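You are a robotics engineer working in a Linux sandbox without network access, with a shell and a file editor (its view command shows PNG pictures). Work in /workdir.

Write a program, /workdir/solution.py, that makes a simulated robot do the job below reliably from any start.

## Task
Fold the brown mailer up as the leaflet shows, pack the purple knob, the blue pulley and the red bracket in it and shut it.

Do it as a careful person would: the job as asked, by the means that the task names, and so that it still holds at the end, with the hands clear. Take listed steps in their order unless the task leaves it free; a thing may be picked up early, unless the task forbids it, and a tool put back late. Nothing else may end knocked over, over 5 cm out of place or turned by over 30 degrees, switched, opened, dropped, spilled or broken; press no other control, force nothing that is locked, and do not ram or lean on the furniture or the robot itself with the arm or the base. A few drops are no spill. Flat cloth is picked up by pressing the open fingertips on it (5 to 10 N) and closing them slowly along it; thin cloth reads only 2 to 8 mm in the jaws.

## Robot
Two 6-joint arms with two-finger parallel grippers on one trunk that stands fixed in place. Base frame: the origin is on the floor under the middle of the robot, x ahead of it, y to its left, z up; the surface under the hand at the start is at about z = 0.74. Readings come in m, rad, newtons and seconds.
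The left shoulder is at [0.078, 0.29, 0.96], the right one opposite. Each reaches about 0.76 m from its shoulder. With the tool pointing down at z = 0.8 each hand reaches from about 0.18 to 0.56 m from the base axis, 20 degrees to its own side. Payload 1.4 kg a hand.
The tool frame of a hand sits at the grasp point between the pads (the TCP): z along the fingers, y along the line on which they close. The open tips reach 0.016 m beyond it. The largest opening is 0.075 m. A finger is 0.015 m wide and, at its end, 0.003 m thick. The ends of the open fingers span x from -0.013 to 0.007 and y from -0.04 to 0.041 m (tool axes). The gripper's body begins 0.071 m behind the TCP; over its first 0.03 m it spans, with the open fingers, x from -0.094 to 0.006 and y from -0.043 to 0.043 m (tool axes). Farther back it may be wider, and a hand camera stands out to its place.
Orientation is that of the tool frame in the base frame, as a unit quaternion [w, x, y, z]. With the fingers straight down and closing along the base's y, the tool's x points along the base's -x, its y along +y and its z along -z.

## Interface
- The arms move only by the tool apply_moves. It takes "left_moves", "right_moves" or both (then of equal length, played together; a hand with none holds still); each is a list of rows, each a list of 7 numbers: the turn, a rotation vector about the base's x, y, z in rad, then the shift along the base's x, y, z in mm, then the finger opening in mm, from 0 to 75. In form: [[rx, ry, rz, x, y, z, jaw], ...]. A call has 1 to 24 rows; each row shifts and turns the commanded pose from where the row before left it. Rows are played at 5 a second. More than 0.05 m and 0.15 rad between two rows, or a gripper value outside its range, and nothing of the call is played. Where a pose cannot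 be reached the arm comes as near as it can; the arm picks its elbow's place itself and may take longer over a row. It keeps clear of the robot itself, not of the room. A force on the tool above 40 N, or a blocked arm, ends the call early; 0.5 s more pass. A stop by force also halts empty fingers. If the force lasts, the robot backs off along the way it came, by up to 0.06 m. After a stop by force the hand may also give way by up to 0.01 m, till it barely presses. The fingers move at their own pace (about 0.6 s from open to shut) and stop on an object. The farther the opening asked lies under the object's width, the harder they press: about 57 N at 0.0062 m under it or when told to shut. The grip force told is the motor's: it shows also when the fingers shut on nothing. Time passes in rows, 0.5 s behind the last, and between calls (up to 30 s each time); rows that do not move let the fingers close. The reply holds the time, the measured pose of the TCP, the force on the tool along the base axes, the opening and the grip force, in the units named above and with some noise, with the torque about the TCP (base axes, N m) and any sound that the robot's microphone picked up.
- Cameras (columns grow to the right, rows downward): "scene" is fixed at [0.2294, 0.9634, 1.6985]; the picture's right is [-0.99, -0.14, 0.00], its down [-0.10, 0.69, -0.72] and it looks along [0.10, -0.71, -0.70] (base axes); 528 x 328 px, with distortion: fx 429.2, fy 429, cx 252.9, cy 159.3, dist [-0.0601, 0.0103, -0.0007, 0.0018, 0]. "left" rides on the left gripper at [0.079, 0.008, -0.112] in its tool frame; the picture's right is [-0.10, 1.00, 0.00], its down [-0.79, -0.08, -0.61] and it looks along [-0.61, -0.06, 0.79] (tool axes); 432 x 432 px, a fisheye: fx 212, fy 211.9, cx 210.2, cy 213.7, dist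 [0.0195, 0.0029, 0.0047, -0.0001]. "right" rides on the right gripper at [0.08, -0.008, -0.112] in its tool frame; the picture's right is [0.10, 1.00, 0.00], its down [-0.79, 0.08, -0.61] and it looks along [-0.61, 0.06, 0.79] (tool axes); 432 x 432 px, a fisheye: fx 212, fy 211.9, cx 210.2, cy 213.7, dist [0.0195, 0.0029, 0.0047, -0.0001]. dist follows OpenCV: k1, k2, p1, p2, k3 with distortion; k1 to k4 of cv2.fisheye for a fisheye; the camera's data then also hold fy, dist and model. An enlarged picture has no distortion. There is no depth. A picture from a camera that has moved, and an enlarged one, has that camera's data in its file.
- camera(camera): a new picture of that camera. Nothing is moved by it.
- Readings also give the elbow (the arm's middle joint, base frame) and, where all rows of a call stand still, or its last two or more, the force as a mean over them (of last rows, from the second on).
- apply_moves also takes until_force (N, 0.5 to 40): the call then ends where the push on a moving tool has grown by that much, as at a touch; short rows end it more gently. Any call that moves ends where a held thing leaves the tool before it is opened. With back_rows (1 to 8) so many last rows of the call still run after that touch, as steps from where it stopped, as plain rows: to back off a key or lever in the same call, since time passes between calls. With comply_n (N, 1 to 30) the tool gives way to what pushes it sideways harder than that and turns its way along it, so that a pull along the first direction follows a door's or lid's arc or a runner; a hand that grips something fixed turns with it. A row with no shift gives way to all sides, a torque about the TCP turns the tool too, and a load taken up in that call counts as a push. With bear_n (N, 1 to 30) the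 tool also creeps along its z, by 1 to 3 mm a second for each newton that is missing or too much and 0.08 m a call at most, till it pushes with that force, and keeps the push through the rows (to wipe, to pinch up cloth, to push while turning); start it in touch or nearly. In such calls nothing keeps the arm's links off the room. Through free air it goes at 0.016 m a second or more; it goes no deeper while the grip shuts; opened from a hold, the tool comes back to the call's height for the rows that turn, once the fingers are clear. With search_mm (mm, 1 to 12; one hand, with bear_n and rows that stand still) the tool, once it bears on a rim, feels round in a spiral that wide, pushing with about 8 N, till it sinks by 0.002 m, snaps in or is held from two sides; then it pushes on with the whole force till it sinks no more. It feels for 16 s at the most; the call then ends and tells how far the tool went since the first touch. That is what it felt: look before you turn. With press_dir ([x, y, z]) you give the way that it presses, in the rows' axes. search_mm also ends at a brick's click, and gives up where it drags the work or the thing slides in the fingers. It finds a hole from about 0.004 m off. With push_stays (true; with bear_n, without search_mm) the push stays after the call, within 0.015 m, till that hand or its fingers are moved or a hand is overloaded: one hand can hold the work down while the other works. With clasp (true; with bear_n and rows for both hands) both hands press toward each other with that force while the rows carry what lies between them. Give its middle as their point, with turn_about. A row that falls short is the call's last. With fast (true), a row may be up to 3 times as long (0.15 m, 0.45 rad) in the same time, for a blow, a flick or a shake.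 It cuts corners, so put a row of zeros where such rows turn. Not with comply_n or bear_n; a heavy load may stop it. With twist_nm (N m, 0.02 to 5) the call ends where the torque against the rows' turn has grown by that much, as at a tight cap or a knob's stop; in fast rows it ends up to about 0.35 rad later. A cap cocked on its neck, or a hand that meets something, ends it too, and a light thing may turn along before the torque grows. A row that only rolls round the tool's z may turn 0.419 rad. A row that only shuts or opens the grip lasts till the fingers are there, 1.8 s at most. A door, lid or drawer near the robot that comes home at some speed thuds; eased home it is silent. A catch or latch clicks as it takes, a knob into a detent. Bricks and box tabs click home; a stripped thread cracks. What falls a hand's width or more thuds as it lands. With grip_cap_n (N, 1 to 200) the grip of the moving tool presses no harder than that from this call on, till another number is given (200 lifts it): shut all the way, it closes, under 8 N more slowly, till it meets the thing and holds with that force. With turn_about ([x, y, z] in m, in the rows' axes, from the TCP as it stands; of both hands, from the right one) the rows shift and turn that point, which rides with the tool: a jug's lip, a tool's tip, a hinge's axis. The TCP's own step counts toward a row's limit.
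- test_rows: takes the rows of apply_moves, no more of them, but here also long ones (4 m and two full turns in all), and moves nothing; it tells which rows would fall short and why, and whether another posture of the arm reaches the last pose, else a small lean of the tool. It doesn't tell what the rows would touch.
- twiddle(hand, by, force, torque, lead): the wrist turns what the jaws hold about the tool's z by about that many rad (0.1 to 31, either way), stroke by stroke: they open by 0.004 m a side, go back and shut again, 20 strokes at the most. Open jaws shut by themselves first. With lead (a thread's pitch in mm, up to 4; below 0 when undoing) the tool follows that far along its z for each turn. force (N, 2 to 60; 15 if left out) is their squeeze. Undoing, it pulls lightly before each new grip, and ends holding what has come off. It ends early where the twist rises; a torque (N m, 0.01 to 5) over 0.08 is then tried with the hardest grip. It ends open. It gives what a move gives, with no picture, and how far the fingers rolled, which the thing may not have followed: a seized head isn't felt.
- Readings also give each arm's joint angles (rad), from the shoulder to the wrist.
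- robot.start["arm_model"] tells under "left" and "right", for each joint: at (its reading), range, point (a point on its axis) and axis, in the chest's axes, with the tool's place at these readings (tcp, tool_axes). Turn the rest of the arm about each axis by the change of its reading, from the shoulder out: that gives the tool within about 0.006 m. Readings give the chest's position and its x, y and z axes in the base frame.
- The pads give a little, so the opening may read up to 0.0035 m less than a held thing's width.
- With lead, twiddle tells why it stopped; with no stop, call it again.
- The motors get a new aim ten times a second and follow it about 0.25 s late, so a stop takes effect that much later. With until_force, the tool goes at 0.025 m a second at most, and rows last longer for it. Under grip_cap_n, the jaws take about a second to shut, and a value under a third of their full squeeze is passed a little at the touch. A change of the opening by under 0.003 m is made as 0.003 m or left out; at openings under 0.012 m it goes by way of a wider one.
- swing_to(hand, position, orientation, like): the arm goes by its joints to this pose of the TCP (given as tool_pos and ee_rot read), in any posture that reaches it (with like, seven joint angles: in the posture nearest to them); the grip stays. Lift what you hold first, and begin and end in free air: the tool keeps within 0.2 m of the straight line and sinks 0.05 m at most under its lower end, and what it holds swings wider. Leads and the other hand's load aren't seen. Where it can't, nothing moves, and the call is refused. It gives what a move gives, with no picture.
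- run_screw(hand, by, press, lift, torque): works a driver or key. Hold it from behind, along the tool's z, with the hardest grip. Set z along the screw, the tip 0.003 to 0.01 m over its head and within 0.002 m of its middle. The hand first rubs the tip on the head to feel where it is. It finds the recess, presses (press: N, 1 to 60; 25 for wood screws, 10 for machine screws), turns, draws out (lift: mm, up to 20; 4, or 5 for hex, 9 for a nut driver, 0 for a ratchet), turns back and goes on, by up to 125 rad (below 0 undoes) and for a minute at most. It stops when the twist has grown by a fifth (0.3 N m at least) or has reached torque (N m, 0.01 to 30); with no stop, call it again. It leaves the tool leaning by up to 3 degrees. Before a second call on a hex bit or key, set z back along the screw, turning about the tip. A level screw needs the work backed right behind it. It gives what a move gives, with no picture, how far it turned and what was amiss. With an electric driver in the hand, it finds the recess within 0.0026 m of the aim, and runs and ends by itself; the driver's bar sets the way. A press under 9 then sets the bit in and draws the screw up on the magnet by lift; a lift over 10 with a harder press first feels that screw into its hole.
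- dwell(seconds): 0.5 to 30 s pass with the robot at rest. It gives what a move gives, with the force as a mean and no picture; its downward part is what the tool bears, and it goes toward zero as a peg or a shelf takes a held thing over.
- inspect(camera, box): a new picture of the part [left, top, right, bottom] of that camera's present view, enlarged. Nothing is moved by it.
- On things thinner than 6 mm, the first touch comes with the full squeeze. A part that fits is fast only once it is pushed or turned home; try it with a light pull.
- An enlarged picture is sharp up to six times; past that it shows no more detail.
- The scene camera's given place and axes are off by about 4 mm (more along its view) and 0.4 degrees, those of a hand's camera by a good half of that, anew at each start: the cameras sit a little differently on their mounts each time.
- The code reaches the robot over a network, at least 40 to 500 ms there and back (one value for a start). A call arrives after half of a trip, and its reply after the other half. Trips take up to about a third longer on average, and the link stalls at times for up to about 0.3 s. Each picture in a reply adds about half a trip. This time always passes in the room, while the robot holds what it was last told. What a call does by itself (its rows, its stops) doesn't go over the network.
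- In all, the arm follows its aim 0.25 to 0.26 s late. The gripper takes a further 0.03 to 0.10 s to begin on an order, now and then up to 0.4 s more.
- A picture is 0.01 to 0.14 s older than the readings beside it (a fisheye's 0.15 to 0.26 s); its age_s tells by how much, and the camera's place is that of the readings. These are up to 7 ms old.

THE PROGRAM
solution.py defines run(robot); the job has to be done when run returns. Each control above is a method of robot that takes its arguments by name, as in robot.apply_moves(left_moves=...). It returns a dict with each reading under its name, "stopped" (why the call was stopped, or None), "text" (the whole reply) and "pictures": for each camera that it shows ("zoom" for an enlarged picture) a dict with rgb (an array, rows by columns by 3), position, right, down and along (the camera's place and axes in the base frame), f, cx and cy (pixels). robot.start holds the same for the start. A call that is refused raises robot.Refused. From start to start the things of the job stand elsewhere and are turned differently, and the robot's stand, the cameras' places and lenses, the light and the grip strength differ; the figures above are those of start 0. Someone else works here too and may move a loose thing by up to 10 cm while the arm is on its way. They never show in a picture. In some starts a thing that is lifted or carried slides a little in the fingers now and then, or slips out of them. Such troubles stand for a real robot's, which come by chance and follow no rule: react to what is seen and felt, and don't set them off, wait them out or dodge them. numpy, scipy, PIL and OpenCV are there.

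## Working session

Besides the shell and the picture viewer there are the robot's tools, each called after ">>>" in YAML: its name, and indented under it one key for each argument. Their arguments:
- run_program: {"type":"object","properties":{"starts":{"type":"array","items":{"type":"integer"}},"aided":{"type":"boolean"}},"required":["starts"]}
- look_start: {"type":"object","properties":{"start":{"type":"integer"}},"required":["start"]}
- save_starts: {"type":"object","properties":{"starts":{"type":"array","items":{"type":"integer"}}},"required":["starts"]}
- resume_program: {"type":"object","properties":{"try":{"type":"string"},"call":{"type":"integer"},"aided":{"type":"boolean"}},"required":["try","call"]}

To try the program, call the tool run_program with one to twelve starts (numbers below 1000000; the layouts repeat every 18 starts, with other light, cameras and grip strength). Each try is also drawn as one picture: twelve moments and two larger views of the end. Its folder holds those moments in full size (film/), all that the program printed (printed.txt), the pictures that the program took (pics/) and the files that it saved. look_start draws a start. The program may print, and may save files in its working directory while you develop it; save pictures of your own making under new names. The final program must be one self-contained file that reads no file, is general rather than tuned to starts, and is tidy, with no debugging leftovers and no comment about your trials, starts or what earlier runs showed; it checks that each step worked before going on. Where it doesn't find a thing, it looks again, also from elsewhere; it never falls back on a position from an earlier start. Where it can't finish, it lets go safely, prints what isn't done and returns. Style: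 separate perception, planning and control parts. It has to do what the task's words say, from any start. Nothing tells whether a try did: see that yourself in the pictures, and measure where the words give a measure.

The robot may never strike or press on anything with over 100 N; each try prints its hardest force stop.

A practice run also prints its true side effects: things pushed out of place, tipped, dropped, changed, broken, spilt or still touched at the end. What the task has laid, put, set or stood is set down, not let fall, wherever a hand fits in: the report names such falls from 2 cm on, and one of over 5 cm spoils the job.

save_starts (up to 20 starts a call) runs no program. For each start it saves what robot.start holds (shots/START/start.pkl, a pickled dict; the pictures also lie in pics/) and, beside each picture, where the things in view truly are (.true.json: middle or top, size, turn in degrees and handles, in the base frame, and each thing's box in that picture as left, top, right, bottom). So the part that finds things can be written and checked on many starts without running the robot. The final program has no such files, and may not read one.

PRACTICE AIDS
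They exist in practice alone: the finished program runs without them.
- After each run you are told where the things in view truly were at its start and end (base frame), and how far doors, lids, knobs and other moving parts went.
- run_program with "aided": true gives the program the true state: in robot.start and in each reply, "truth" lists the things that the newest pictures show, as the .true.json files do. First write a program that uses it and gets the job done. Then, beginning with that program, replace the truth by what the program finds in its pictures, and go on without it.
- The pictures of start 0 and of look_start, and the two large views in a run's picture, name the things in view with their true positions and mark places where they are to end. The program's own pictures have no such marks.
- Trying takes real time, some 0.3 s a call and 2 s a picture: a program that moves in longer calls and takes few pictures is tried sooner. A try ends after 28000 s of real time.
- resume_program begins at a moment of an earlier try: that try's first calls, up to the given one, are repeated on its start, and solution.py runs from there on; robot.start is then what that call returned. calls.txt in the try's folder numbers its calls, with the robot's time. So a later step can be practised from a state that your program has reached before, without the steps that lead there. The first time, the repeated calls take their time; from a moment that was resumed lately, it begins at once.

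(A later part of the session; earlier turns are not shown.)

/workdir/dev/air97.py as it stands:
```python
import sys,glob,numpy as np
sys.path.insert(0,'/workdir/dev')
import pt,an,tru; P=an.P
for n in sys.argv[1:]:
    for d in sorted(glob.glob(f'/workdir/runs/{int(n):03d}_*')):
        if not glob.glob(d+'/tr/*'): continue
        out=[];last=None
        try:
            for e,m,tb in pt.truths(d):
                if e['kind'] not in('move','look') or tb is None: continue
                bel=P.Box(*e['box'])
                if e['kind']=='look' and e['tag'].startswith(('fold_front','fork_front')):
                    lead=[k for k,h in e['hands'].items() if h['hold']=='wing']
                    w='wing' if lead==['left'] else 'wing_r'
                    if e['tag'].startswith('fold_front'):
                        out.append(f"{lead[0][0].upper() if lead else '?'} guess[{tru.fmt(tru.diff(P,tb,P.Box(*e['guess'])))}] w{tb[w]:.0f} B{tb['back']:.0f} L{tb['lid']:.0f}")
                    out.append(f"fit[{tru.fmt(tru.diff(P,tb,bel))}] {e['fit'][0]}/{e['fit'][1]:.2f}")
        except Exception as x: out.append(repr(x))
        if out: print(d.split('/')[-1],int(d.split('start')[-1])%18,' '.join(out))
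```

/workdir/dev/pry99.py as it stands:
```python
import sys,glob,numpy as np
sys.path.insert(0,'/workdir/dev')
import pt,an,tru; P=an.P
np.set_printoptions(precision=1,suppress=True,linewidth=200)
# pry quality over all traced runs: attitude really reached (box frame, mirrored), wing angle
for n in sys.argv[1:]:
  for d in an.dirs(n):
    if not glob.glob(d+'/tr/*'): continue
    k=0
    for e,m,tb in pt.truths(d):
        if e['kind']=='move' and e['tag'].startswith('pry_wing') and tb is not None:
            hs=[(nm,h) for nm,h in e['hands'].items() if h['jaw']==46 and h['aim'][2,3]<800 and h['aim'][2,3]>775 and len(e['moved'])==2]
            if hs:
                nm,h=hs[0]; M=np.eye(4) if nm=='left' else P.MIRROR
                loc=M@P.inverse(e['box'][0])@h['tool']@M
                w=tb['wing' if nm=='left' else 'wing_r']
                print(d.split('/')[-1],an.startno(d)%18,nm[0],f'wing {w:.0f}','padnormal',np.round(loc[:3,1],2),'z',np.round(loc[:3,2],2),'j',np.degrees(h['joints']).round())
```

```bash
cd /workdir && cp dev/validated_091.py solution.py && python3 dev/pry99.py 97 | cut -c1-150; python3 dev/air97.py 97 | cut -c1-220
```

```text
097_start308 2 r wing 30 padnormal [ 0.   1.  -0.1] z [ 0.3 -0.1 -0.9] j [  9.  37. 101.  24.  92.  29.]
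097_start310 4 r wing 32 padnormal [ 0.   1.  -0.1] z [ 0.3 -0.1 -0.9] j [24. 66. 45. 54. 85.  3.]
097_start1812 12 r wing 27 padnormal [ 0.   1.  -0.1] z [ 0.6 -0.1 -0.8] j [26. 65. 51. 31. 76. -3.]
097_start1815 15 r wing 19 padnormal [ 0.1  1.  -0.1] z [ 0.7 -0.1 -0.7] j [ 53.  69.  49.  21. 108.  29.]
097_start5415 15 r wing 21 padnormal [ 0.1  1.  -0.1] z [ 0.7 -0.1 -0.7] j [ 53.  69.  48.  22. 108.  29.]
097_start7215 15 r wing 22 padnormal [ 0.1  1.  -0.1] z [ 0.7 -0.1 -0.7] j [ 54.  68.  49.  22. 108.  30.]
097_start9015 15 r wing 22 padnormal [ 0.1  1.  -0.1] z [ 0.7 -0.1 -0.7] j [ 53.  69.  48.  22. 107.  29.]
097_start10815 15 r wing 22 padnormal [ 0.1  1.  -0.1] z [ 0.7 -0.1 -0.7] j [ 53.  69.  48.  23. 108.  29.]
097_start495030 12 r wing 25 padnormal [ 0.   1.  -0.1] z [ 0.5 -0.1 -0.8] j [27. 69. 44. 38. 76. -3.]
097_start698523 15 r wing 21 padnormal [ 0.1  1.  -0.1] z [ 0.6 -0.1 -0.8] j [ 53.  70.  45.  26. 107.  29.]
097_start795244 4 r wing 36 padnormal [ 0.   1.  -0.1] z [ 0.3 -0.1 -0.9] j [24. 66. 45. 53. 85.  3.]
097_start10815 15 R guess[1,5,5,1,0,2] w-8 B74 L-1 fit[0,-1,-1,0,-1,1] 91/0.97 fit[-1,2,-2,0,-1,2] 142/0.93
097_start1812 12 R guess[-3,1,4,1,-1,0] w-9 B73 L-1 fit[-5,-4,-1,0,-1,0] 100/0.79 fit[-6,-1,0,0,-1,0] 93/0.81
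097_start1815 15 R guess[4,-4,9,4,-1,1] w-7 B73 L-1 fit[8,-10,-1,0,-1,0] 106/0.98 fit[7,-6,-1,0,-1,1] 139/0.95
097_start308 2 R guess[2,2,2,1,-1,-2] w-11 B73 L-1 fit[3,-6,-4,0,-2,0] 88/0.81 fit[-3,-4,-1,0,-1,0] 74/0.67
097_start310 4 R guess[-23,6,-2,0,-2,-2] w-11 B72 L-1 fit[-24,1,-6,0,0,-1] 102/0.78 fit[-27,5,-3,0,-1,-1] 93/0.76
097_start495030 12 R guess[-14,6,3,0,-1,1] w-9 B72 L-1 fit[-12,6,0,0,-1,0] 101/0.80 fit[-13,9,1,0,-1,0] 103/0.80
097_start5415 15 R guess[13,1,6,1,0,0] w-9 B74 L-1 fit[14,-4,2,0,-1,0] 154/0.96 fit[18,-1,0,0,-1,0] 161/0.95
097_start698523 15 R guess[8,5,6,-1,1,2] w-8 B75 L-1 fit[13,3,1,-1,-1,2] 113/0.97 fit[7,6,3,-1,-1,2] 141/0.95
097_start7215 15 R guess[3,10,4,2,-1,2] w-8 B74 L-1 fit[7,3,1,0,-2,2] 143/0.98 fit[5,6,0,0,-1,2] 154/0.94
097_start795244 4 R guess[-6,8,0,0,-1,-4] w-14 B73 L-1 fit[-13,0,-3,0,-1,0] 97/0.80 fit[-19,4,-1,0,0,0] 60/0.72
097_start9015 15 R guess[5,10,5,2,-1,0] w-8 B73 L-1 fit[5,10,5,2,-1,0] 41/1.00 R guess[5,21,23,10,0,-1] w-7 B73 L-1 fit[5,21,23,10,0,-1] 30/0.86 R guess[4,19,23,9,-1,-1] w-7 B73 L-1 fit[4,19,23,9,-1,-1] 30/0.97 R guess[7
```

```bash
cd /workdir && cmp solution.py dev/validated_091.py && echo same && ls runs | tail -30 && ls runs/097_start9015 && ls runs/097_start9015/pics | head -80 && cat runs/097_start9015/printed.txt | tail -80
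```

```text
same
092_start698523
092_start7215
092_start84003
093_start315519
093_start498475
093_start610727
093_start650708
093_start660215
093_start668202
093_start696430
093_start795244
093_start900949
093_start936068
093_start946442
093_start949912
094_start498475
094_start795244
095_start498475
096_start498475
097_start10815
097_start1812
097_start1815
097_start308
097_start310
097_start495030
097_start5415
097_start698523
097_start7215
097_start795244
097_start9015
calls.txt
ck
film
film.png
pics
printed.txt
rec
solution.py
tr
000_left.json
000_left.png
000_right.json
000_right.png
000_scene.json
000_scene.png
001_scene.json
001_scene.png
002_left.json
002_left.png
007_left.json
007_left.png
008_right.json
008_right.png
012_left.json
012_left.png
013_right.json
013_right.png
017_left.json
017_left.png
018_right.json
018_right.png
021_left.json
021_left.png
022_right.json
022_right.png
026_left.json
026_left.png
027_right.json
027_right.png
031_left.json
031_left.png
032_right.json
032_right.png
039_left.json
039_left.png
058_left.json
058_left.png
062_left.json
062_left.png
079_left.json
079_left.png
083_right.json
083_right.png
101_right.json
101_right.png
105_right.json
105_right.png
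122_right.json
122_right.png
125_left.json
125_left.png
126_right.json
126_right.png
153_left.json
153_left.png
184_left.json
184_left.png
188_left.json
188_left.png
204_left.json
204_left.png
205_right.json
205_right.png
211_left.json
211_left.png
227_left.json
227_left.png
228_right.json
228_right.png
233_left.json
233_left.png
250_left.json
250_left.png
251_right.json
251_right.png
256_left.json
256_left.png
272_left.json
272_left.png
While folding the front wall: the mailer is not to be made out
While folding the front wall: the mailer is not to be made out
While folding the front wall: the mailer is not to be made out
While folding the front wall: the mailer is not to be made out
t 331.7 calls 240 cpu 30
```

```bash
cd /workdir && cat src/3_perception.py
```

```text
# ======================================================================================
# Perception
# ======================================================================================

CARD_COLOUR = np.array([1.22, 1.0, 0.73])
PART_SHADES = ((0.45, (16, 24)), (0.3, (28, 40)), (0.17, (120, 140)))  # least saturation and brightness: in shadow, light and sheen
PLAINLY_MORE = 8
HALF_HIDDEN, ONE_SIGHTING, SEVERAL_SIGHTINGS = 0.08, 0.25, 0.85  # the support that a part needs from the pictures


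def ramp(values, zero, one):
    return np.clip((values - zero) / (one - zero), 0, 1)


def given_pose(data):
    """A camera's pose as the picture's data state it."""
    axes = np.stack([data["right"], data["down"], data["along"]], 1)
    return make_pose(nearest_rotation(axes), 1000 * np.array(data["position"]))


def grey_gains(data):
    """The gains that make the grey wrist, at the foot of a hand camera's picture, come out grey."""
    rows, columns = data["rgb"].shape[:2]
    wrist = data["rgb"][int(0.81 * rows):int(0.98 * rows), int(0.43 * columns):int(0.57 * columns)].mean((0, 1)) + 1
    return np.clip(wrist[1] / wrist, 0.75, 1.33)


def balanced(rgb, gains):
    """Takes the camera's colour cast out, roughly by these gains and finely by the card in view; glare stays as it is."""
    rough, value = np.float32(rgb * gains), rgb.max(2)
    hue, saturation, _ = cv2.split(cv2.cvtColor(rough, cv2.COLOR_RGB2HSV))
    card = rough[(np.abs(hue - 33) < 10) & (saturation > 0.2) & (value > 90) & (value < 245)]
    if len(card) > 1500:
        gains = gains * np.clip(CARD_COLOUR / np.median(card / card[:, 1:2], 0), 0.88, 1.13)
    return np.float32(rgb * (1 + (gains - 1) * ramp(value, 252, 235)[..., None]))


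class Picture:
    """One camera picture with its lens, its pose and what its colours show."""

    def __init__(self, data, pose=None, gains=1.0):
        self.pose = given_pose(data) if pose is None else pose
        self.focal = np.array([data["f"], data["fy"]])
        self.centre = np.array([data["cx"], data["cy"]])
        self.distortion = np.array(data["dist"], float)
        self.fisheye = data["model"] == "fisheye"
        self.rgb = balanced(cv2.GaussianBlur(data["rgb"].astype(np.float32), (0, 0), 0.7), gains)
        hue, self.saturation, self.value = cv2.split(cv2.cvtColor(self.rgb, cv2.COLOR_RGB2HSV))
        self.hue = hue / 2
        glaring_card = self.coloured(10, 33, 0.13) * ramp(self.value, 240, 252)
        self.card = np.maximum(self.coloured(7, 26, 0.24) * ramp(self.value, 28, 40), glaring_card)
        self.mat = self.coloured(38, 92, 0.14) * ramp(self.value, 18, 28)
        pale = ramp(self.saturation, 0.22, 0.17) * ramp(self.value, 115, 135) * (1 - glaring_card)
        self.background = np.maximum(self.mat, pale)
        self.evidence = cv2.resize(self.card - self.background, None, fx=0.25, fy=0.25, interpolation=cv2.INTER_AREA)

    def coloured(self, low, high, saturation):
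        away = np.abs((self.hue - (low + high) / 2 + 90) % 180 - 90) - (high - low) / 2
        return ramp(away, 2, -2) * ramp(self.saturation, saturation - 0.03, saturation + 0.03)

    def _pixels(self, seen):
        k = self.distortion
        if self.fisheye:
            radius = np.maximum(np.hypot(seen[..., 0], seen[..., 1]), 1e-9)
            angle = np.arctan2(radius, seen[..., 2])
            square = np.minimum(angle, 1.5) ** 2
            bent = angle * (1 + square * (k[0] + square * (k[1] + square * (k[2] + square * k[3]))))
            return seen[..., :2] * (bent / radius)[..., None] * self.focal + self.centre
        x, y = np.moveaxis(seen[..., :2] / np.maximum(seen[..., 2:], 1e-6), -1, 0)
        square = x * x + y * y
        gain = 1 + square * (k[0] + square * (k[1] + square * k[4]))
        bent = [x * gain + 2 * k[2] * x * y + k[3] * (square + 2 * x * x),
                y * gain + 2 * k[3] * x * y + k[2] * (square + 2 * y * y)]
        return np.stack(bent, -1) * self.focal + self.centre

    def project(self, points):
        return self._pixels(transform(inverse(self.pose), points))

    def on_plane(self, pixel, height):
        """The point at this height that a pixel shows, or None if the pixel looks above it."""
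        plain = guess = (np.asarray(pixel, float) - self.centre) / self.focal
        for _ in range(6):
            angle = max(np.linalg.norm(guess), 1e-9)
            ray = np.r_[guess * np.sin(angle) / angle, np.cos(angle)] if self.fisheye else np.r_[guess, 1]
            guess = guess + plain - (self._pixels(ray) - self.centre) / self.focal
        ray = self.pose[:3, :3] @ ray
        return self.pose[:3, 3] + ray * (height - self.pose[2, 3]) / ray[2] if ray[2] < -0.1 else None

    @staticmethod
    def sample(image, pixels):
        return cv2.remap(image, pixels.astype(np.float32), None, cv2.INTER_LINEAR, borderMode=cv2.BORDER_CONSTANT)

    def cover(self, loops, scale=1.0):
        """The mask of the pixels that these polygons cover."""
        mask = np.zeros([int(round(size * scale)) for size in self.hue.shape], np.uint8)
        pixels = np.clip((self.project(np.concatenate(loops)) + 0.5) * scale - 0.5, -2000, 2000)
        for polygon in np.split(np.int32(pixels * 8), np.cumsum([len(loop) for loop in loops])[:-1]):
            cv2.fillPoly(mask, [polygon], 1, shift=3)
        return mask

    def blobs(self, part, expected=None):
        """The convex hulls of the patches that have a part's colour and lie on the mat, on card or where it is expected."""
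        def on_ground(hull):
            rim = np.linspace(hull, np.roll(hull, 1, 0), 4).reshape(-1, 2)
            return self.sample(ground, (rim + 5 * unit(rim - rim.mean(0)))[None]).mean() > 0.4

        def in_place(hull):
            return expected is not None and cv2.pointPolygonTest(hull, self.project(expected).tolist(), True) > -3

        ground = np.maximum(self.mat, self.card)
        shades = [self.coloured(*part.hues, saturation) * ramp(self.value, *values) for saturation, values in PART_SHADES]
        mask = cv2.erode(np.uint8(np.max(shades, 0) > 0.5), cv2.getStructuringElement(cv2.MORPH_CROSS, (3, 3)))
        contours, _ = cv2.findContours(mask, cv2.RETR_EXTERNAL, cv2.CHAIN_APPROX_SIMPLE)
        hulls = [cv2.convexHull(contour).reshape(-1, 2).astype(np.float32) for contour in contours]
        return [hull for hull in hulls if cv2.contourArea(hull) > 15 and (on_ground(hull) or in_place(hull))]


class Outline:
    """Points along the edges of the mailer's panels, for matching it with pictures."""

    def __init__(self, spacing=7, loop_spacing=30):
        points, normals, owners, self.loops = [], [], [], {}
        for index, (name, panel) in enumerate(PANELS.items()):
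            loop = []
            for start, end in zip(panel.outline, np.roll(panel.outline, -1, 0)):
                length, along = np.linalg.norm(end - start), unit(end - start)
                loop += list(np.linspace(start, end, int(length / loop_spacing) + 2)[:-1])
                count = int(round((length - 3) / spacing)) if length > 8 else 0
                for distance in 1.5 + (length - 3) * (np.arange(count) + 0.5) / max(count, 1):
                    points.append([*(start + along * distance), CARD / 2])
                    normals.append([along[1], -along[0], 0])
                    owners.append(index)
            self.loops[name] = np.c_[loop, np.full(len(loop), CARD / 2)]
        self.points, self.normals, self.owners = np.array(points), np.array(normals), np.array(owners)

    def polygons(self, box):
        return [transform(box.panel(name), loop) for name, loop in self.loops.items()]

    def edges(self, box):
        """The points, their outward directions and their panels' normals in the base frame."""
        frames = np.array([box.panel(name) for name in PANELS])[self.owners]
        turned = [np.einsum("nij,nj->ni", frames[:, :3, :3], local) for local in (self.points, self.normals)]
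        return turned[0] + frames[:, :3, 3], turned[1], frames[:, :3, 2]


OUTLINE = Outline()

# Spreads of a box's pose: shifts along, then turns about the base's x, y and z.
ON_TABLE = (12, 12, 1, 0.6, 0.6, 5)
SLIGHTLY_RAISED = (15, 15, 5, 3, 4, 6)
IN_THE_AIR = (20, 20, 15, 8, 8, 8)
UNCALIBRATED = (80, 80, 60, 10, 10, 15)

Sighting = namedtuple("Sighting", "box hits agreement")


def match_edges(picture, box, reach):
    """Looks across the box's silhouette for the border between card and background.

    Returns the points' indices, their places, the pixels found, the directions of search and
    for how many other points the picture plainly shows no border.
    """
    points, outward, faces = OUTLINE.edges(box)
    pixels = picture.project(points)
    along = unit(picture.project(points + np.cross(faces, outward)) - pixels)
    across = np.stack([along[:, 1], -along[:, 0]], 1)
    across *= np.sign(np.sum(across * (picture.project(points + outward) - pixels), 1))[:, None]
    outer_face = np.sign(np.sum(across * (picture.project(points + faces) - pixels), 1))
    points = points + faces * outer_face[:, None] * CARD / 2
    pixels = picture.project(points)

    def strip(image, offsets, chosen=slice(None)):
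        return picture.sample(image, pixels[chosen, None] + across[chosen, None] * offsets[None, :, None])

    in_view = np.all((pixels > 4) & (pixels < np.array(picture.hue.shape[::-1]) - 5), 1)
    rim = np.flatnonzero(in_view & ~strip(picture.cover(OUTLINE.polygons(box)), np.array([2.5, 4.5, 7])).any(1))
    if not len(rim):
        return rim, points[rim], pixels[rim], across[rim], 0
    margin = 16
    offsets = np.arange(-2 * reach - margin, 2 * reach + margin + 1) / 2
    card, background, rgb = (strip(image, offsets, rim) for image in (picture.card, picture.background, picture.rgb))

    def window(profile, first, last):
        return np.stack([profile[:, margin + k:profile.shape[1] - margin + k] for k in range(first, last + 1)])

    contrast = np.linalg.norm(window(rgb, 2, 2)[0] - window(rgb, -2, -2)[0], axis=-1)
    inside = (window(card, -16, -3).max(0) > 0.6) & (window(background, -9, -4).mean(0) < 0.35)
    outside = window(background, 4, 9).mean(0) > 0.55
    offsets = offsets[margin:-margin]
    merit = contrast * inside * outside * np.exp(-0.5 * (offsets / reach) ** 2)
    best, rows = np.clip(merit.argmax(1), 1, len(offsets) - 2), np.arange(len(rim))
    before, peak, after = (contrast[rows, best + k] for k in (-1, 0, 1))
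    offset = offsets[best] + 0.5 * np.clip(0.5 * (before - after) / np.minimum(before - 2 * peak + after, -1e-6), -1, 1)
    hit = merit[rows, best] > 6
    plain = np.maximum(card.mean(1), background.mean(1)) > 0.85
    chosen = rim[hit]
    return chosen, points[chosen], pixels[chosen] + across[chosen] * offset[hit, None], across[chosen], np.sum(plain & ~hit)


def fit_box(pictures, guess, pose_spread=ON_TABLE, fold_spreads=None, reaches=(24, 16, 11, 7, 5, 3, 3)):
    """Fits the box's pose and the named creases to its silhouettes, starting from a guess."""
    fold_spreads = fold_spreads or {}
    spreads = np.r_[pose_spread, list(fold_spreads.values())]
    moves = {crease: np.array([crease in lineage(name) for name in PANELS]) for crease in fold_spreads}
    change, box, hits, misses = np.zeros(len(spreads)), guess, 0, 0
    for reach in reaches:
        rows, errors, misses = [np.zeros((0, len(spreads)))], [np.zeros(0)], 0
        for picture in pictures:
            chosen, points, found, across, missed = match_edges(picture, box, reach)
            pixels = picture.project(points)
            slope = np.stack([np.sum(across * (picture.project(points + step) - pixels), 1) for step in np.eye(3)], 1)
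            columns = [slope, np.radians(np.cross(points - box.pose[:3, 3], slope))]
            for crease, moved in moves.items():
                frame, panel = box.panel(crease), PANELS[crease]
                swing = np.cross(frame[:3, :3] @ panel.axis, points - transform(frame, panel.hinge))
                columns.append(np.radians(np.sum(swing * slope, 1) * moved[OUTLINE.owners[chosen]])[:, None])
            rows.append(np.hstack(columns))
            errors.append(np.sum(across * (found - pixels), 1))
            misses += missed
        rows, errors, step = np.vstack(rows), np.concatenate(errors), np.zeros(len(spreads))
        noise = 1.5 + 0.5 * reach
        for round_ in range(4):
            weights = 1 / (1 + ((errors - rows @ step) / ((0.25 if round_ else 1) * reach)) ** 2) / noise ** 2
            step = np.linalg.solve(rows.T @ (rows * weights[:, None]) + np.diag(spreads ** -2.0),
                                   rows.T @ (weights * errors) - change / spreads ** 2)
        change = change + step
        pose = make_pose(rotation(np.radians(step[3:6])) @ box.pose[:3, :3], box.pose[:3, 3] + step[:3])
        box = Box(pose, {**box.folds, **{crease: box[crease] + angle for crease, angle in zip(moves, step[6:])}})
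        hits = np.sum(np.abs(errors - rows @ step) < 2)
        misses += len(errors) - hits
    return Sighting(box, int(hits), hits / max(hits + misses, 1))


def card_score(pictures, polygons):
    """How much more card than background these polygons cover, in blocks of 4 by 4 pixels."""
    return sum(float(np.sum(picture.evidence * picture.cover(polygons, 0.25))) for picture in pictures)


def search_box(pictures, guess, spans, steps):
    """Tries a grid of shifts and turns on the table; returns the box that covers the most card."""
    polygons = OUTLINE.polygons(guess)
    grids = [np.arange(-(span // step), span // step + 1) * step for span, step in zip(spans, steps)]
    motions = [shift(x, y) @ turn_about(guess.pose[:3, 3], (0, 0, 1), yaw) for x, y, yaw in itertools.product(*grids)]
    best = max(motions, key=lambda motion: card_score(pictures, [transform(motion, loop) for loop in polygons]))
    return guess.placed(best @ guess.pose)


def convincing(sighting, hits=45):
    return sighting.hits >= hits and sighting.agreement >= 0.62


def merit_of(sighting):
    return sighting.hits * sighting.agreement


def scan_folds(pictures, box, creases):
    """Swings one crease after another through its range, and keeps the angles that plainly cover more card."""
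    def score(option):
        return card_score(pictures, OUTLINE.polygons(option))

    for _ in range(3):
        before = box
        for crease in creases:
            best = max((box.folded(**{crease: angle}) for angle in range(-40 if "ear" in crease else 0, 151, 10)), key=score)
            if score(best) > score(box) + PLAINLY_MORE * len(pictures):
                box = best
        if box is before:
            break
    return box


def refit_box(pictures, guess, pose_spread, creases, unsure):
    """Fits the box round a guess from several starts; on the table, the unsure creases may have any angle."""
    fold_spreads = {crease: 12 if crease in unsure else 5 for crease in creases}
    free = unsure if pose_spread == ON_TABLE else []

    def best(starts):
        return max((fit_box(pictures, start, pose_spread, fold_spreads) for start in starts), key=merit_of)

    steps = [sign * spread * axis for spread, axis in zip(pose_spread, np.eye(3)) if spread > 5 for sign in (1, -1)]
    starts = [guess] + [guess.placed(shift(*step) @ guess.pose) for step in steps]
    starts += [guess.folded(**{crease: guess[crease] + angle}) for crease in unsure for angle in (12, -12)]
    sighting = best(starts + [scan_folds(pictures, guess, free)])
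    for _ in range(2):
        if not convincing(sighting):
            guess = scan_folds(pictures, search_box(pictures, guess, (120, 120, 30), (20, 20, 10)), free)
            sighting = best([sighting.box, guess])
    scanned = scan_folds(pictures, sighting.box, free)
    return sighting if scanned is sighting.box else best([scanned])


def part_support(picture, blobs, part, pose):
    """How well a picture bears out a part at this pose: up to 1, and below 0 where the patch is a larger thing's."""
    model = cv2.convexHull(picture.project(transform(pose, part.hull)).astype(np.float32)).reshape(-1, 2)
    area = cv2.contourArea(model)
    shared = [(cv2.intersectConvexConvex(model, blob)[0], cv2.contourArea(blob)) for blob in blobs]
    common, own = max([pair for pair in shared if pair[0] <= area * 1.01], default=(0, 0))
    if common <= 0:
        return 0.0
    return -0.6 * common / area if own > 1.6 * area else (common / (area + own - common)) ** 2


def find_part(pictures, part, enough, near=None, within=1e9):
    """The pose of a part that lies at table height, or None unless the pictures give it enough support."""
    views = [(picture, picture.blobs(part, near)) for picture in pictures]
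    yaws = (0,) if part.grips is None else range(0, 360, 40)

    def cost(guess):
        return -sum(part_support(picture, blobs, part, on_table(*guess)) for picture, blobs in views)

    places = [picture.on_plane(blob.mean(0), TABLE + PART_HEIGHT / 2) for picture, blobs in views for blob in blobs]
    places = [place[:2] for place in places if place is not None and 120 < place[0] < 720 and abs(place[1]) < 680]
    places = [place for place in places if near is None or np.linalg.norm(place - near[:2]) < within]
    if not places:
        return None
    place = min(places, key=lambda spot: cost((*spot, 0)))
    fits = []
    for yaw in yaws:
        first = np.r_[place, yaw]
        simplex = np.vstack([first, first + np.diag([6, 6, 15])])
        fits.append(minimize(cost, first, method="Nelder-Mead", options={"initial_simplex": simplex, "xatol": 0.3, "fatol": 1e-3}))
    best = min(fits, key=lambda fit: fit.fun)
    return on_table(*best.x) if -best.fun > enough else None


class TableMap:
    """A marked area of the table."""

    CELL = 10.0
    ORIGIN = np.array([100.0, -800.0])
    CELLS = ORIGIN + CELL * np.stack(np.meshgrid(np.arange(75), np.arange(161), indexing="ij"), -1)

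    def __init__(self):
        self.marked = np.zeros(self.CELLS.shape[:2], bool)

    def mark_bare_mat(self, picture):
        points = np.concatenate([self.CELLS, np.full((*self.marked.shape, 1), TABLE)], -1)
        steep = unit(picture.pose[:3, 3] - points)[..., 2] > 0.3
        self.marked |= steep & (picture.sample(picture.mat, picture.project(points)) > 0.7)

    def mark_hull(self, points, grow=0):
        cells = np.int32(np.round((np.asarray(points)[:, :2] - self.ORIGIN) / self.CELL))
        mask = cv2.fillConvexPoly(np.zeros(self.marked.shape, np.uint8), cv2.convexHull(cells[:, ::-1].copy()), 1)
        self.marked |= cv2.dilate(mask, np.ones((2 * grow + 1, 2 * grow + 1), np.uint8)) > 0

    def with_near_side(self):
        """The area together with all that lies between it and the robot: for the mat, that is free air."""
        wider = TableMap()
        wider.mark_hull(self.CELLS[self.marked])
        wider.marked = self.marked | (wider.marked.any(0) & (wider.marked.cumsum(0) < 3))
        return wider

    def depth(self, points):
        """How far each point lies inside the marked area; negative outside it."""
        area = cv2.morphologyEx(np.uint8(self.marked), cv2.MORPH_CLOSE, np.ones((3, 3), np.uint8))
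        distance = cv2.distanceTransform(area, cv2.DIST_L2, 5) - cv2.distanceTransform(1 - area, cv2.DIST_L2, 5)
        index = np.round((np.asarray(points)[..., :2] - self.ORIGIN) / self.CELL).astype(int)
        index = np.clip(index, 0, np.array(area.shape) - 1)
        return self.CELL * (distance - np.sign(distance) / 2)[index[..., 0], index[..., 1]]
```

```bash
cd /workdir && cat src/6_bench.py && cat dev/air98.py && cat dev/air97.py
```

```text
# ======================================================================================
# The bench: looking and moving with a belief of where things are
# ======================================================================================

LOOKOUT = viewing((-110, 260, 260), (20, 0, 80))
PAST_WING = viewing((-120, 50, 300), (30, 75, 90))
ONE_CARD = (1.3, 4.0)
DOUBLE_WALL = (6.5, 10.5)
A_PART = (12, 49)


class Bench:
    """The robot at its work, and what it believes of the mailer and the parts."""

    def __init__(self, robot):
        self.driver = Driver(robot)
        self.hands = self.driver.hands
        self.box = Box(on_table(325, 50))
        self.parts = {}
        self.mat = TableMap()
        self.unsure, self.settled, self.farthest = set(), set(), {}

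    def other(self, hand):
        return self.hands[hand.side > 0]

    def reach(self, hand):
        return Reach(hand, self.box.pose)

    def move(self, aims, wait=0, pose=None, grip=FULL_GRIP, **folds):
        """Moves the hands; the mailer is expected to take this pose and these folds."""
        self.unsure.update(folds)
        try:
            self.driver.move(aims, wait, grip)
        except Setback:
            if pose is not None:
                self.expect(blend(self.box.pose, pose, self.driver.progress))
            raise
        self.expect(pose, **folds)

    def expect(self, pose=None, **folds):
        self.box = Box(self.box.pose if pose is None else pose, {**self.box.folds, **folds})
        self.unsure.update(folds)
        self.farthest.update({crease: max(angle, self.farthest.get(crease, 0)) for crease, angle in folds.items()})

    def settle(self, **folds):
        """These creases are locked and need no more looking at."""
        self.expect(**folds)
        self.settled.update(folds)

    def confirm_hold(self, hand, thing, widths):
        if not widths[0] < hand.width < widths[1]:
            raise Setback(f"the {hand.name} hand missed the {thing}: it closed to {hand.width:.1f} mm")
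        hand.hold = Hold(thing, hand.width, hand.tool()[2, 3] if thing in self.parts else None)

    def release(self, hand, jaw=30, distance=60):
        hand.hold = None
        opened = hand.aim.eased().but(jaw=jaw)
        self.move({hand: [hand.aim.eased(), opened, opened, opened.backed_off(distance)]})

    def withdraw(self):
        """Lowers what the hands hold to the table, lets go and draws both hands back."""
        def drop(hand):
            if hand.hold is None:
                return 0
            if hand.hold.height:
                return hand.aim.pose[2, 3] - hand.hold.height
            return min(transform(self.box.pose, (u, 0, 0))[2] for u in (-BACK_U, BACK_U)) - TABLE

        def way_out(hand):
            back = hand.aim.backed_off(70)
            return back if self.driver.is_clear(hand, [back]) else back.but(pose=shift(z=70) @ hand.aim.pose)

        lowered = {hand: Aim(shift(z=-max(0, drop(hand))) @ hand.aim.pose, hand.aim.jaw, step=10) for hand in self.hands}
        opened = {hand: aim.but(jaw=np.clip(hand.width + 12, 30, 75)) for hand, aim in lowered.items()}
        holders = [hand for hand in self.hands if hand.hold]
        for hand in holders:
            hand.hold = None
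        for group in ([hand for hand in self.hands if hand not in holders], holders):
            if group:
                self.move({hand: [lowered[hand], opened[hand]] for hand in group}, wait=1)
                self.move({hand: [way_out(hand)] for hand in group})

    def come_forward(self, hand):
        """A hand that is behind the raised lid goes round its wing."""
        reach = Reach(hand, laid_flat(self.box.pose))
        u, v, z = reach.local(hand.aim.pose)[:3, 3]
        if u > 30 and self.box["back"] > 25:
            aside = reach.beside(hand.aim, (0, max(0, 270 - v), max(0, 150 - z)))
            self.move({hand: [aside, reach.beside(beside_box(hand, self.box.pose, aside.jaw), (0, 25, 45))]})

    def take_stock(self):
        """With no hand on it, the card may have sprung back by over a third, and slid."""
        loose = [crease for crease in self.farthest if crease not in self.settled]
        self.expect(**{crease: min(self.box[crease], 90) for crease in loose})
        sprung = self.box.folded(**{crease: min(self.box[crease], max(0.62 * (self.farthest[crease] - 11), 0)) for crease in loose})
        for hand in self.hands:
            self.come_forward(hand)
        self.look_out(self.hands, others=[sprung, sprung.placed(sprung.pose @ shift(x=22))])

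    def look(self, hands, spread=ON_TABLE, others=()):
        """Takes pictures from where these hands are and fits the mailer to them, from the belief and from other guesses."""
        pictures = [self.driver.picture(hand) for hand in hands]
        guesses = [box.placed(laid_flat(box.pose)) if spread == ON_TABLE else box for box in (self.box, *others)]
        held = {"front" for hand in self.hands if hand.hold and hand.hold.thing == "front wall"}
        creases = [crease for crease in PANELS if crease in self.box.folds and crease not in self.settled | held]
        sighting = max((refit_box(pictures, guess, spread, creases, [crease for crease in creases if crease in self.unsure])
                        for guess in guesses), key=merit_of)
        if not convincing(sighting):
            raise Setback("the mailer is not to be made out")
        self.box, self.unsure = sighting.box, set()
        if spread == ON_TABLE:
            self.box = self.box.placed(laid_flat(self.box.pose))

    def look_out(self, hands, view=LOOKOUT, others=()):
        """Looks at the mailer from above its sides."""
        self.move({hand: [Reach(hand, within_reach(self.box.pose)).pose(view, hand.aim.jaw, step=40)] for hand in hands}, wait=1)
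        for hand in hands:
            if hand.astray or np.linalg.norm(hand.tip_error()) > 8:
                self.driver.restate(hand)
        self.look(hands, others=others)


class Survey:
    """Finds the flat mailer and the parts, and calibrates both arms on the mailer's outline."""

    # The TCP's place over the mailer and the tool's attitude.
    VIEWS = (((20, 120, 120), (-10, 0, 25)), ((10, 135, 110), (-90, -10, 0)), ((30, 135, 130), (-60, -8, 44)),
             ((20, 120, 130), (-30, 8, 0)), ((50, 130, 135), (0, -25, 6)), ((20, 170, 160), (80, 0, 45)))
    FIRST_REACHES = (28, 24, 20, 16, 11, 7, 5, 3, 3)

    def __init__(self, bench):
        self.bench = bench
        self.pictures = []

    def calibrate(self):
        bench, driver = self.bench, self.bench.driver
        self.find_blank()
        centre = self.centre_of_views()
        for hand in bench.hands:
            hand.arm.sightings.clear()
        self.pictures, misses = [], {}
        bench.move({hand: [Reach(hand, centre).pose(make_pose(TOOL_DOWN, (0, 170, 210)), 75, step=40)] for hand in bench.hands})
        for place, angles in self.VIEWS:
            view = make_pose(attitude(*angles), place)
            bench.move({hand: [Reach(hand, centre).pose(view, 75, step=40)] for hand in bench.hands}, wait=2)
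            for hand in bench.hands:
                picture = driver.picture(hand)
                seen = self.sight_blank(picture, (60, 60, 16))
                if seen:
                    picture.pose = bench.box.pose @ inverse(seen.pose) @ picture.pose
                    misses[hand] = hand.learn(picture.pose)
                    self.pictures.append(picture)
        for hand in bench.hands:
            if len(misses.get(hand, [])) > 4 and misses[hand].max() > 6:
                misses[hand] = hand.arm.forget_worst()
            if len(misses.get(hand, [])) < 4 or misses[hand].max() > 6:
                raise Setback("the pictures of the flat mailer disagree")
        for picture in self.pictures:
            bench.mat.mark_bare_mat(picture)
        for polygon in OUTLINE.polygons(bench.box):
            bench.mat.mark_hull(polygon, grow=1)

    def centre_of_views(self):
        """Where both arms will work, as far as the mailer is still seen well from there."""
        middle = self.bench.box.pose[:2, 3] + (30, 0)
        offset = np.clip(middle, (330, -60), (405, 100)) - middle
        return on_table(*middle + offset / max(1, np.linalg.norm(offset) / 90))

    def sight_blank(self, picture, spans):
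        """The flat mailer where a hand's picture shows it, or None."""
        for searched in (False, True):
            guess = search_box([picture], self.bench.box, spans, (30, 30, 16)) if searched else self.bench.box
            sighting = fit_box([picture], guess, UNCALIBRATED, reaches=self.FIRST_REACHES)
            if sighting.hits >= 75 and sighting.agreement >= 0.72:
                return sighting.box
        return None

    def find_blank(self):
        """The scene camera places the mailer best, where a hand's camera bears it out."""
        bench, spans = self.bench, (150, 300, 48)
        bench.box = Box(on_table(325, 50))
        scene = bench.driver.scene_picture()
        from_scene = fit_box([scene], search_box([scene], bench.box, spans, (30, 30, 16)), reaches=(12, 8, 5, 3, 3))
        from_hand = next(filter(None, (self.sight_blank(bench.driver.picture(hand), spans) for hand in bench.hands)), None)
        if convincing(from_scene) and (not from_hand or np.linalg.norm((from_hand.pose - from_scene.box.pose)[:3, 3]) < 70):
            bench.box = Box(laid_flat(from_scene.box.pose))
        elif from_hand:
            bench.box = Box(laid_flat(from_hand.pose))
        else:
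            raise Setback("the flat mailer is not in sight")

    def find_parts(self):
        for part in PARTS:
            pose = find_part(self.pictures, part, SEVERAL_SIGHTINGS)
            self.bench.parts[part.name] = self.search_part(part) if pose is None else pose
            self.bench.mat.mark_hull(transform(self.bench.parts[part.name], part.hull), grow=2)

    def search_part(self, part):
        """Looks over the table from one place after another."""
        bench, pictures = self.bench, []
        for hand in bench.hands:
            bench.come_forward(hand)
        for x, y, yaw in ((330, 230, 0), (330, 330, 40), (300, 200, -50), (260, 330, 70)):
            bench.move({hand: [Reach(hand, on_table(0, 0)).pose(make_pose(attitude(yaw), (x, y, 250)), 75, step=40)]
                        for hand in bench.hands})
            pictures += [bench.driver.picture(hand) for hand in bench.hands]
            pose = find_part(pictures, part, SEVERAL_SIGHTINGS)
            if pose is not None:
                return pose
        raise Setback(f"the {part.name} is not in sight")


"""offline: first look at the lifted mailer, old guess vs hanging guesses"""
import sys,glob,numpy as np,types
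sys.path.insert(0,'/workdir/dev')
import pt,an,tru; P=an.P
def cases(runs):
    for n in runs:
        for d in an.dirs(n):
            if not glob.glob(d+'/tr/*'): continue
            raw={};ref=None;seen=0
            for e,m,tb in pt.truths(d):
                if e['kind']=='raw': raw[e['camera']]=e['data']; continue
                if e['kind']!='look' or tb is None: continue
                if e['tag'].startswith('crease_back'): ref=P.Box(*e['box']).pose@P.inverse(tb.pose)
                if e['tag'].startswith('fold_front') and ref is not None:
                    lead=[k for k,h in e['hands'].items() if h['hold']=='wing']
                    if not lead: continue
                    eye=e['eyes'][0]; data=raw[eye]
                    pic=P.Picture(data,e['hands'][eye]['camera'],P.grey_gains(data))
                    yield d.split('/')[-1],lead[0],pic,P.Box(*e['guess']),tb.placed(ref@tb.pose),e,seen
                    seen+=1
def hanging(lead,guess,wing,back=73):
    hand=types.SimpleNamespace(side=1 if lead=='left' else -1); g=P.WingGrip(hand)
    air=P.shift(z=12)@guess.pose@P.inverse(P.tilt(10))
    M=np.eye(4) if hand.side>0 else P.MIRROR
    pose=air@M@g.tool(60,8,30)@P.inverse(g.tool(back,wing,30))@M
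    return P.Box(pose,{**guess.folds,'back':back,('wing' if hand.side>0 else 'wing_r'):wing})
def fit(pic,g,unsure):
    cr=[c for c in P.PANELS if c in g.folds]
    return P.refit_box([pic],g,P.IN_THE_AIR,cr,unsure)
def edge_err(lead,a,b):
    v=-70 if lead=='left' else 70
    return P.transform(a.panel('front'),[-120,v,1.4])-P.transform(b.panel('front'),[-120,v,1.4])
if __name__=='__main__':
    E=[]
    for name,lead,pic,guess,tb,e,k in cases(sys.argv[1:]):
        w='wing' if lead=='left' else 'wing_r'
        old=fit(pic,guess,['back'])
        gs=[hanging(lead,guess,a) for a in (-10,-3,-17)]
        new=[fit(pic,g,['back',w]) for g in gs]; best=max(new,key=P.merit_of)
        eo,e1,eb=(np.linalg.norm(edge_err(lead,tb,s.box)) for s in (old,new[0],best))
        E.append((eo,e1,eb))
        print(name,k,lead[0],f"g[{tru.fmt(tru.diff(P,tb,gs[0]))}] old {eo:.0f} {old.hits}/{old.agreement:.2f} one {e1:.0f} {new[0].hits}/{new[0].agreement:.2f} best {eb:.0f} {best.hits}/{best.agreement:.2f} [{tru.fmt(tru.diff(P,tb,best.box))}]")
    E=np.array(E); print('mean',E.mean(0),'p90',np.percentile(E,90,axis=0),'max',E.max(0))
import sys,glob,numpy as np
sys.path.insert(0,'/workdir/dev')
import pt,an,tru; P=an.P
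for n in sys.argv[1:]:
    for d in sorted(glob.glob(f'/workdir/runs/{int(n):03d}_*')):
        if not glob.glob(d+'/tr/*'): continue
        out=[];last=None
        try:
            for e,m,tb in pt.truths(d):
                if e['kind'] not in('move','look') or tb is None: continue
                bel=P.Box(*e['box'])
                if e['kind']=='look' and e['tag'].startswith(('fold_front','fork_front')):
                    lead=[k for k,h in e['hands'].items() if h['hold']=='wing']
                    w='wing' if lead==['left'] else 'wing_r'
                    if e['tag'].startswith('fold_front'):
                        out.append(f"{lead[0][0].upper() if lead else '?'} guess[{tru.fmt(tru.diff(P,tb,P.Box(*e['guess'])))}] w{tb[w]:.0f} B{tb['back']:.0f} L{tb['lid']:.0f}")
                    out.append(f"fit[{tru.fmt(tru.diff(P,tb,bel))}] {e['fit'][0]}/{e['fit'][1]:.2f}")
        except Exception as x: out.append(repr(x))
        if out: print(d.split('/')[-1],int(d.split('start')[-1])%18,' '.join(out))
```

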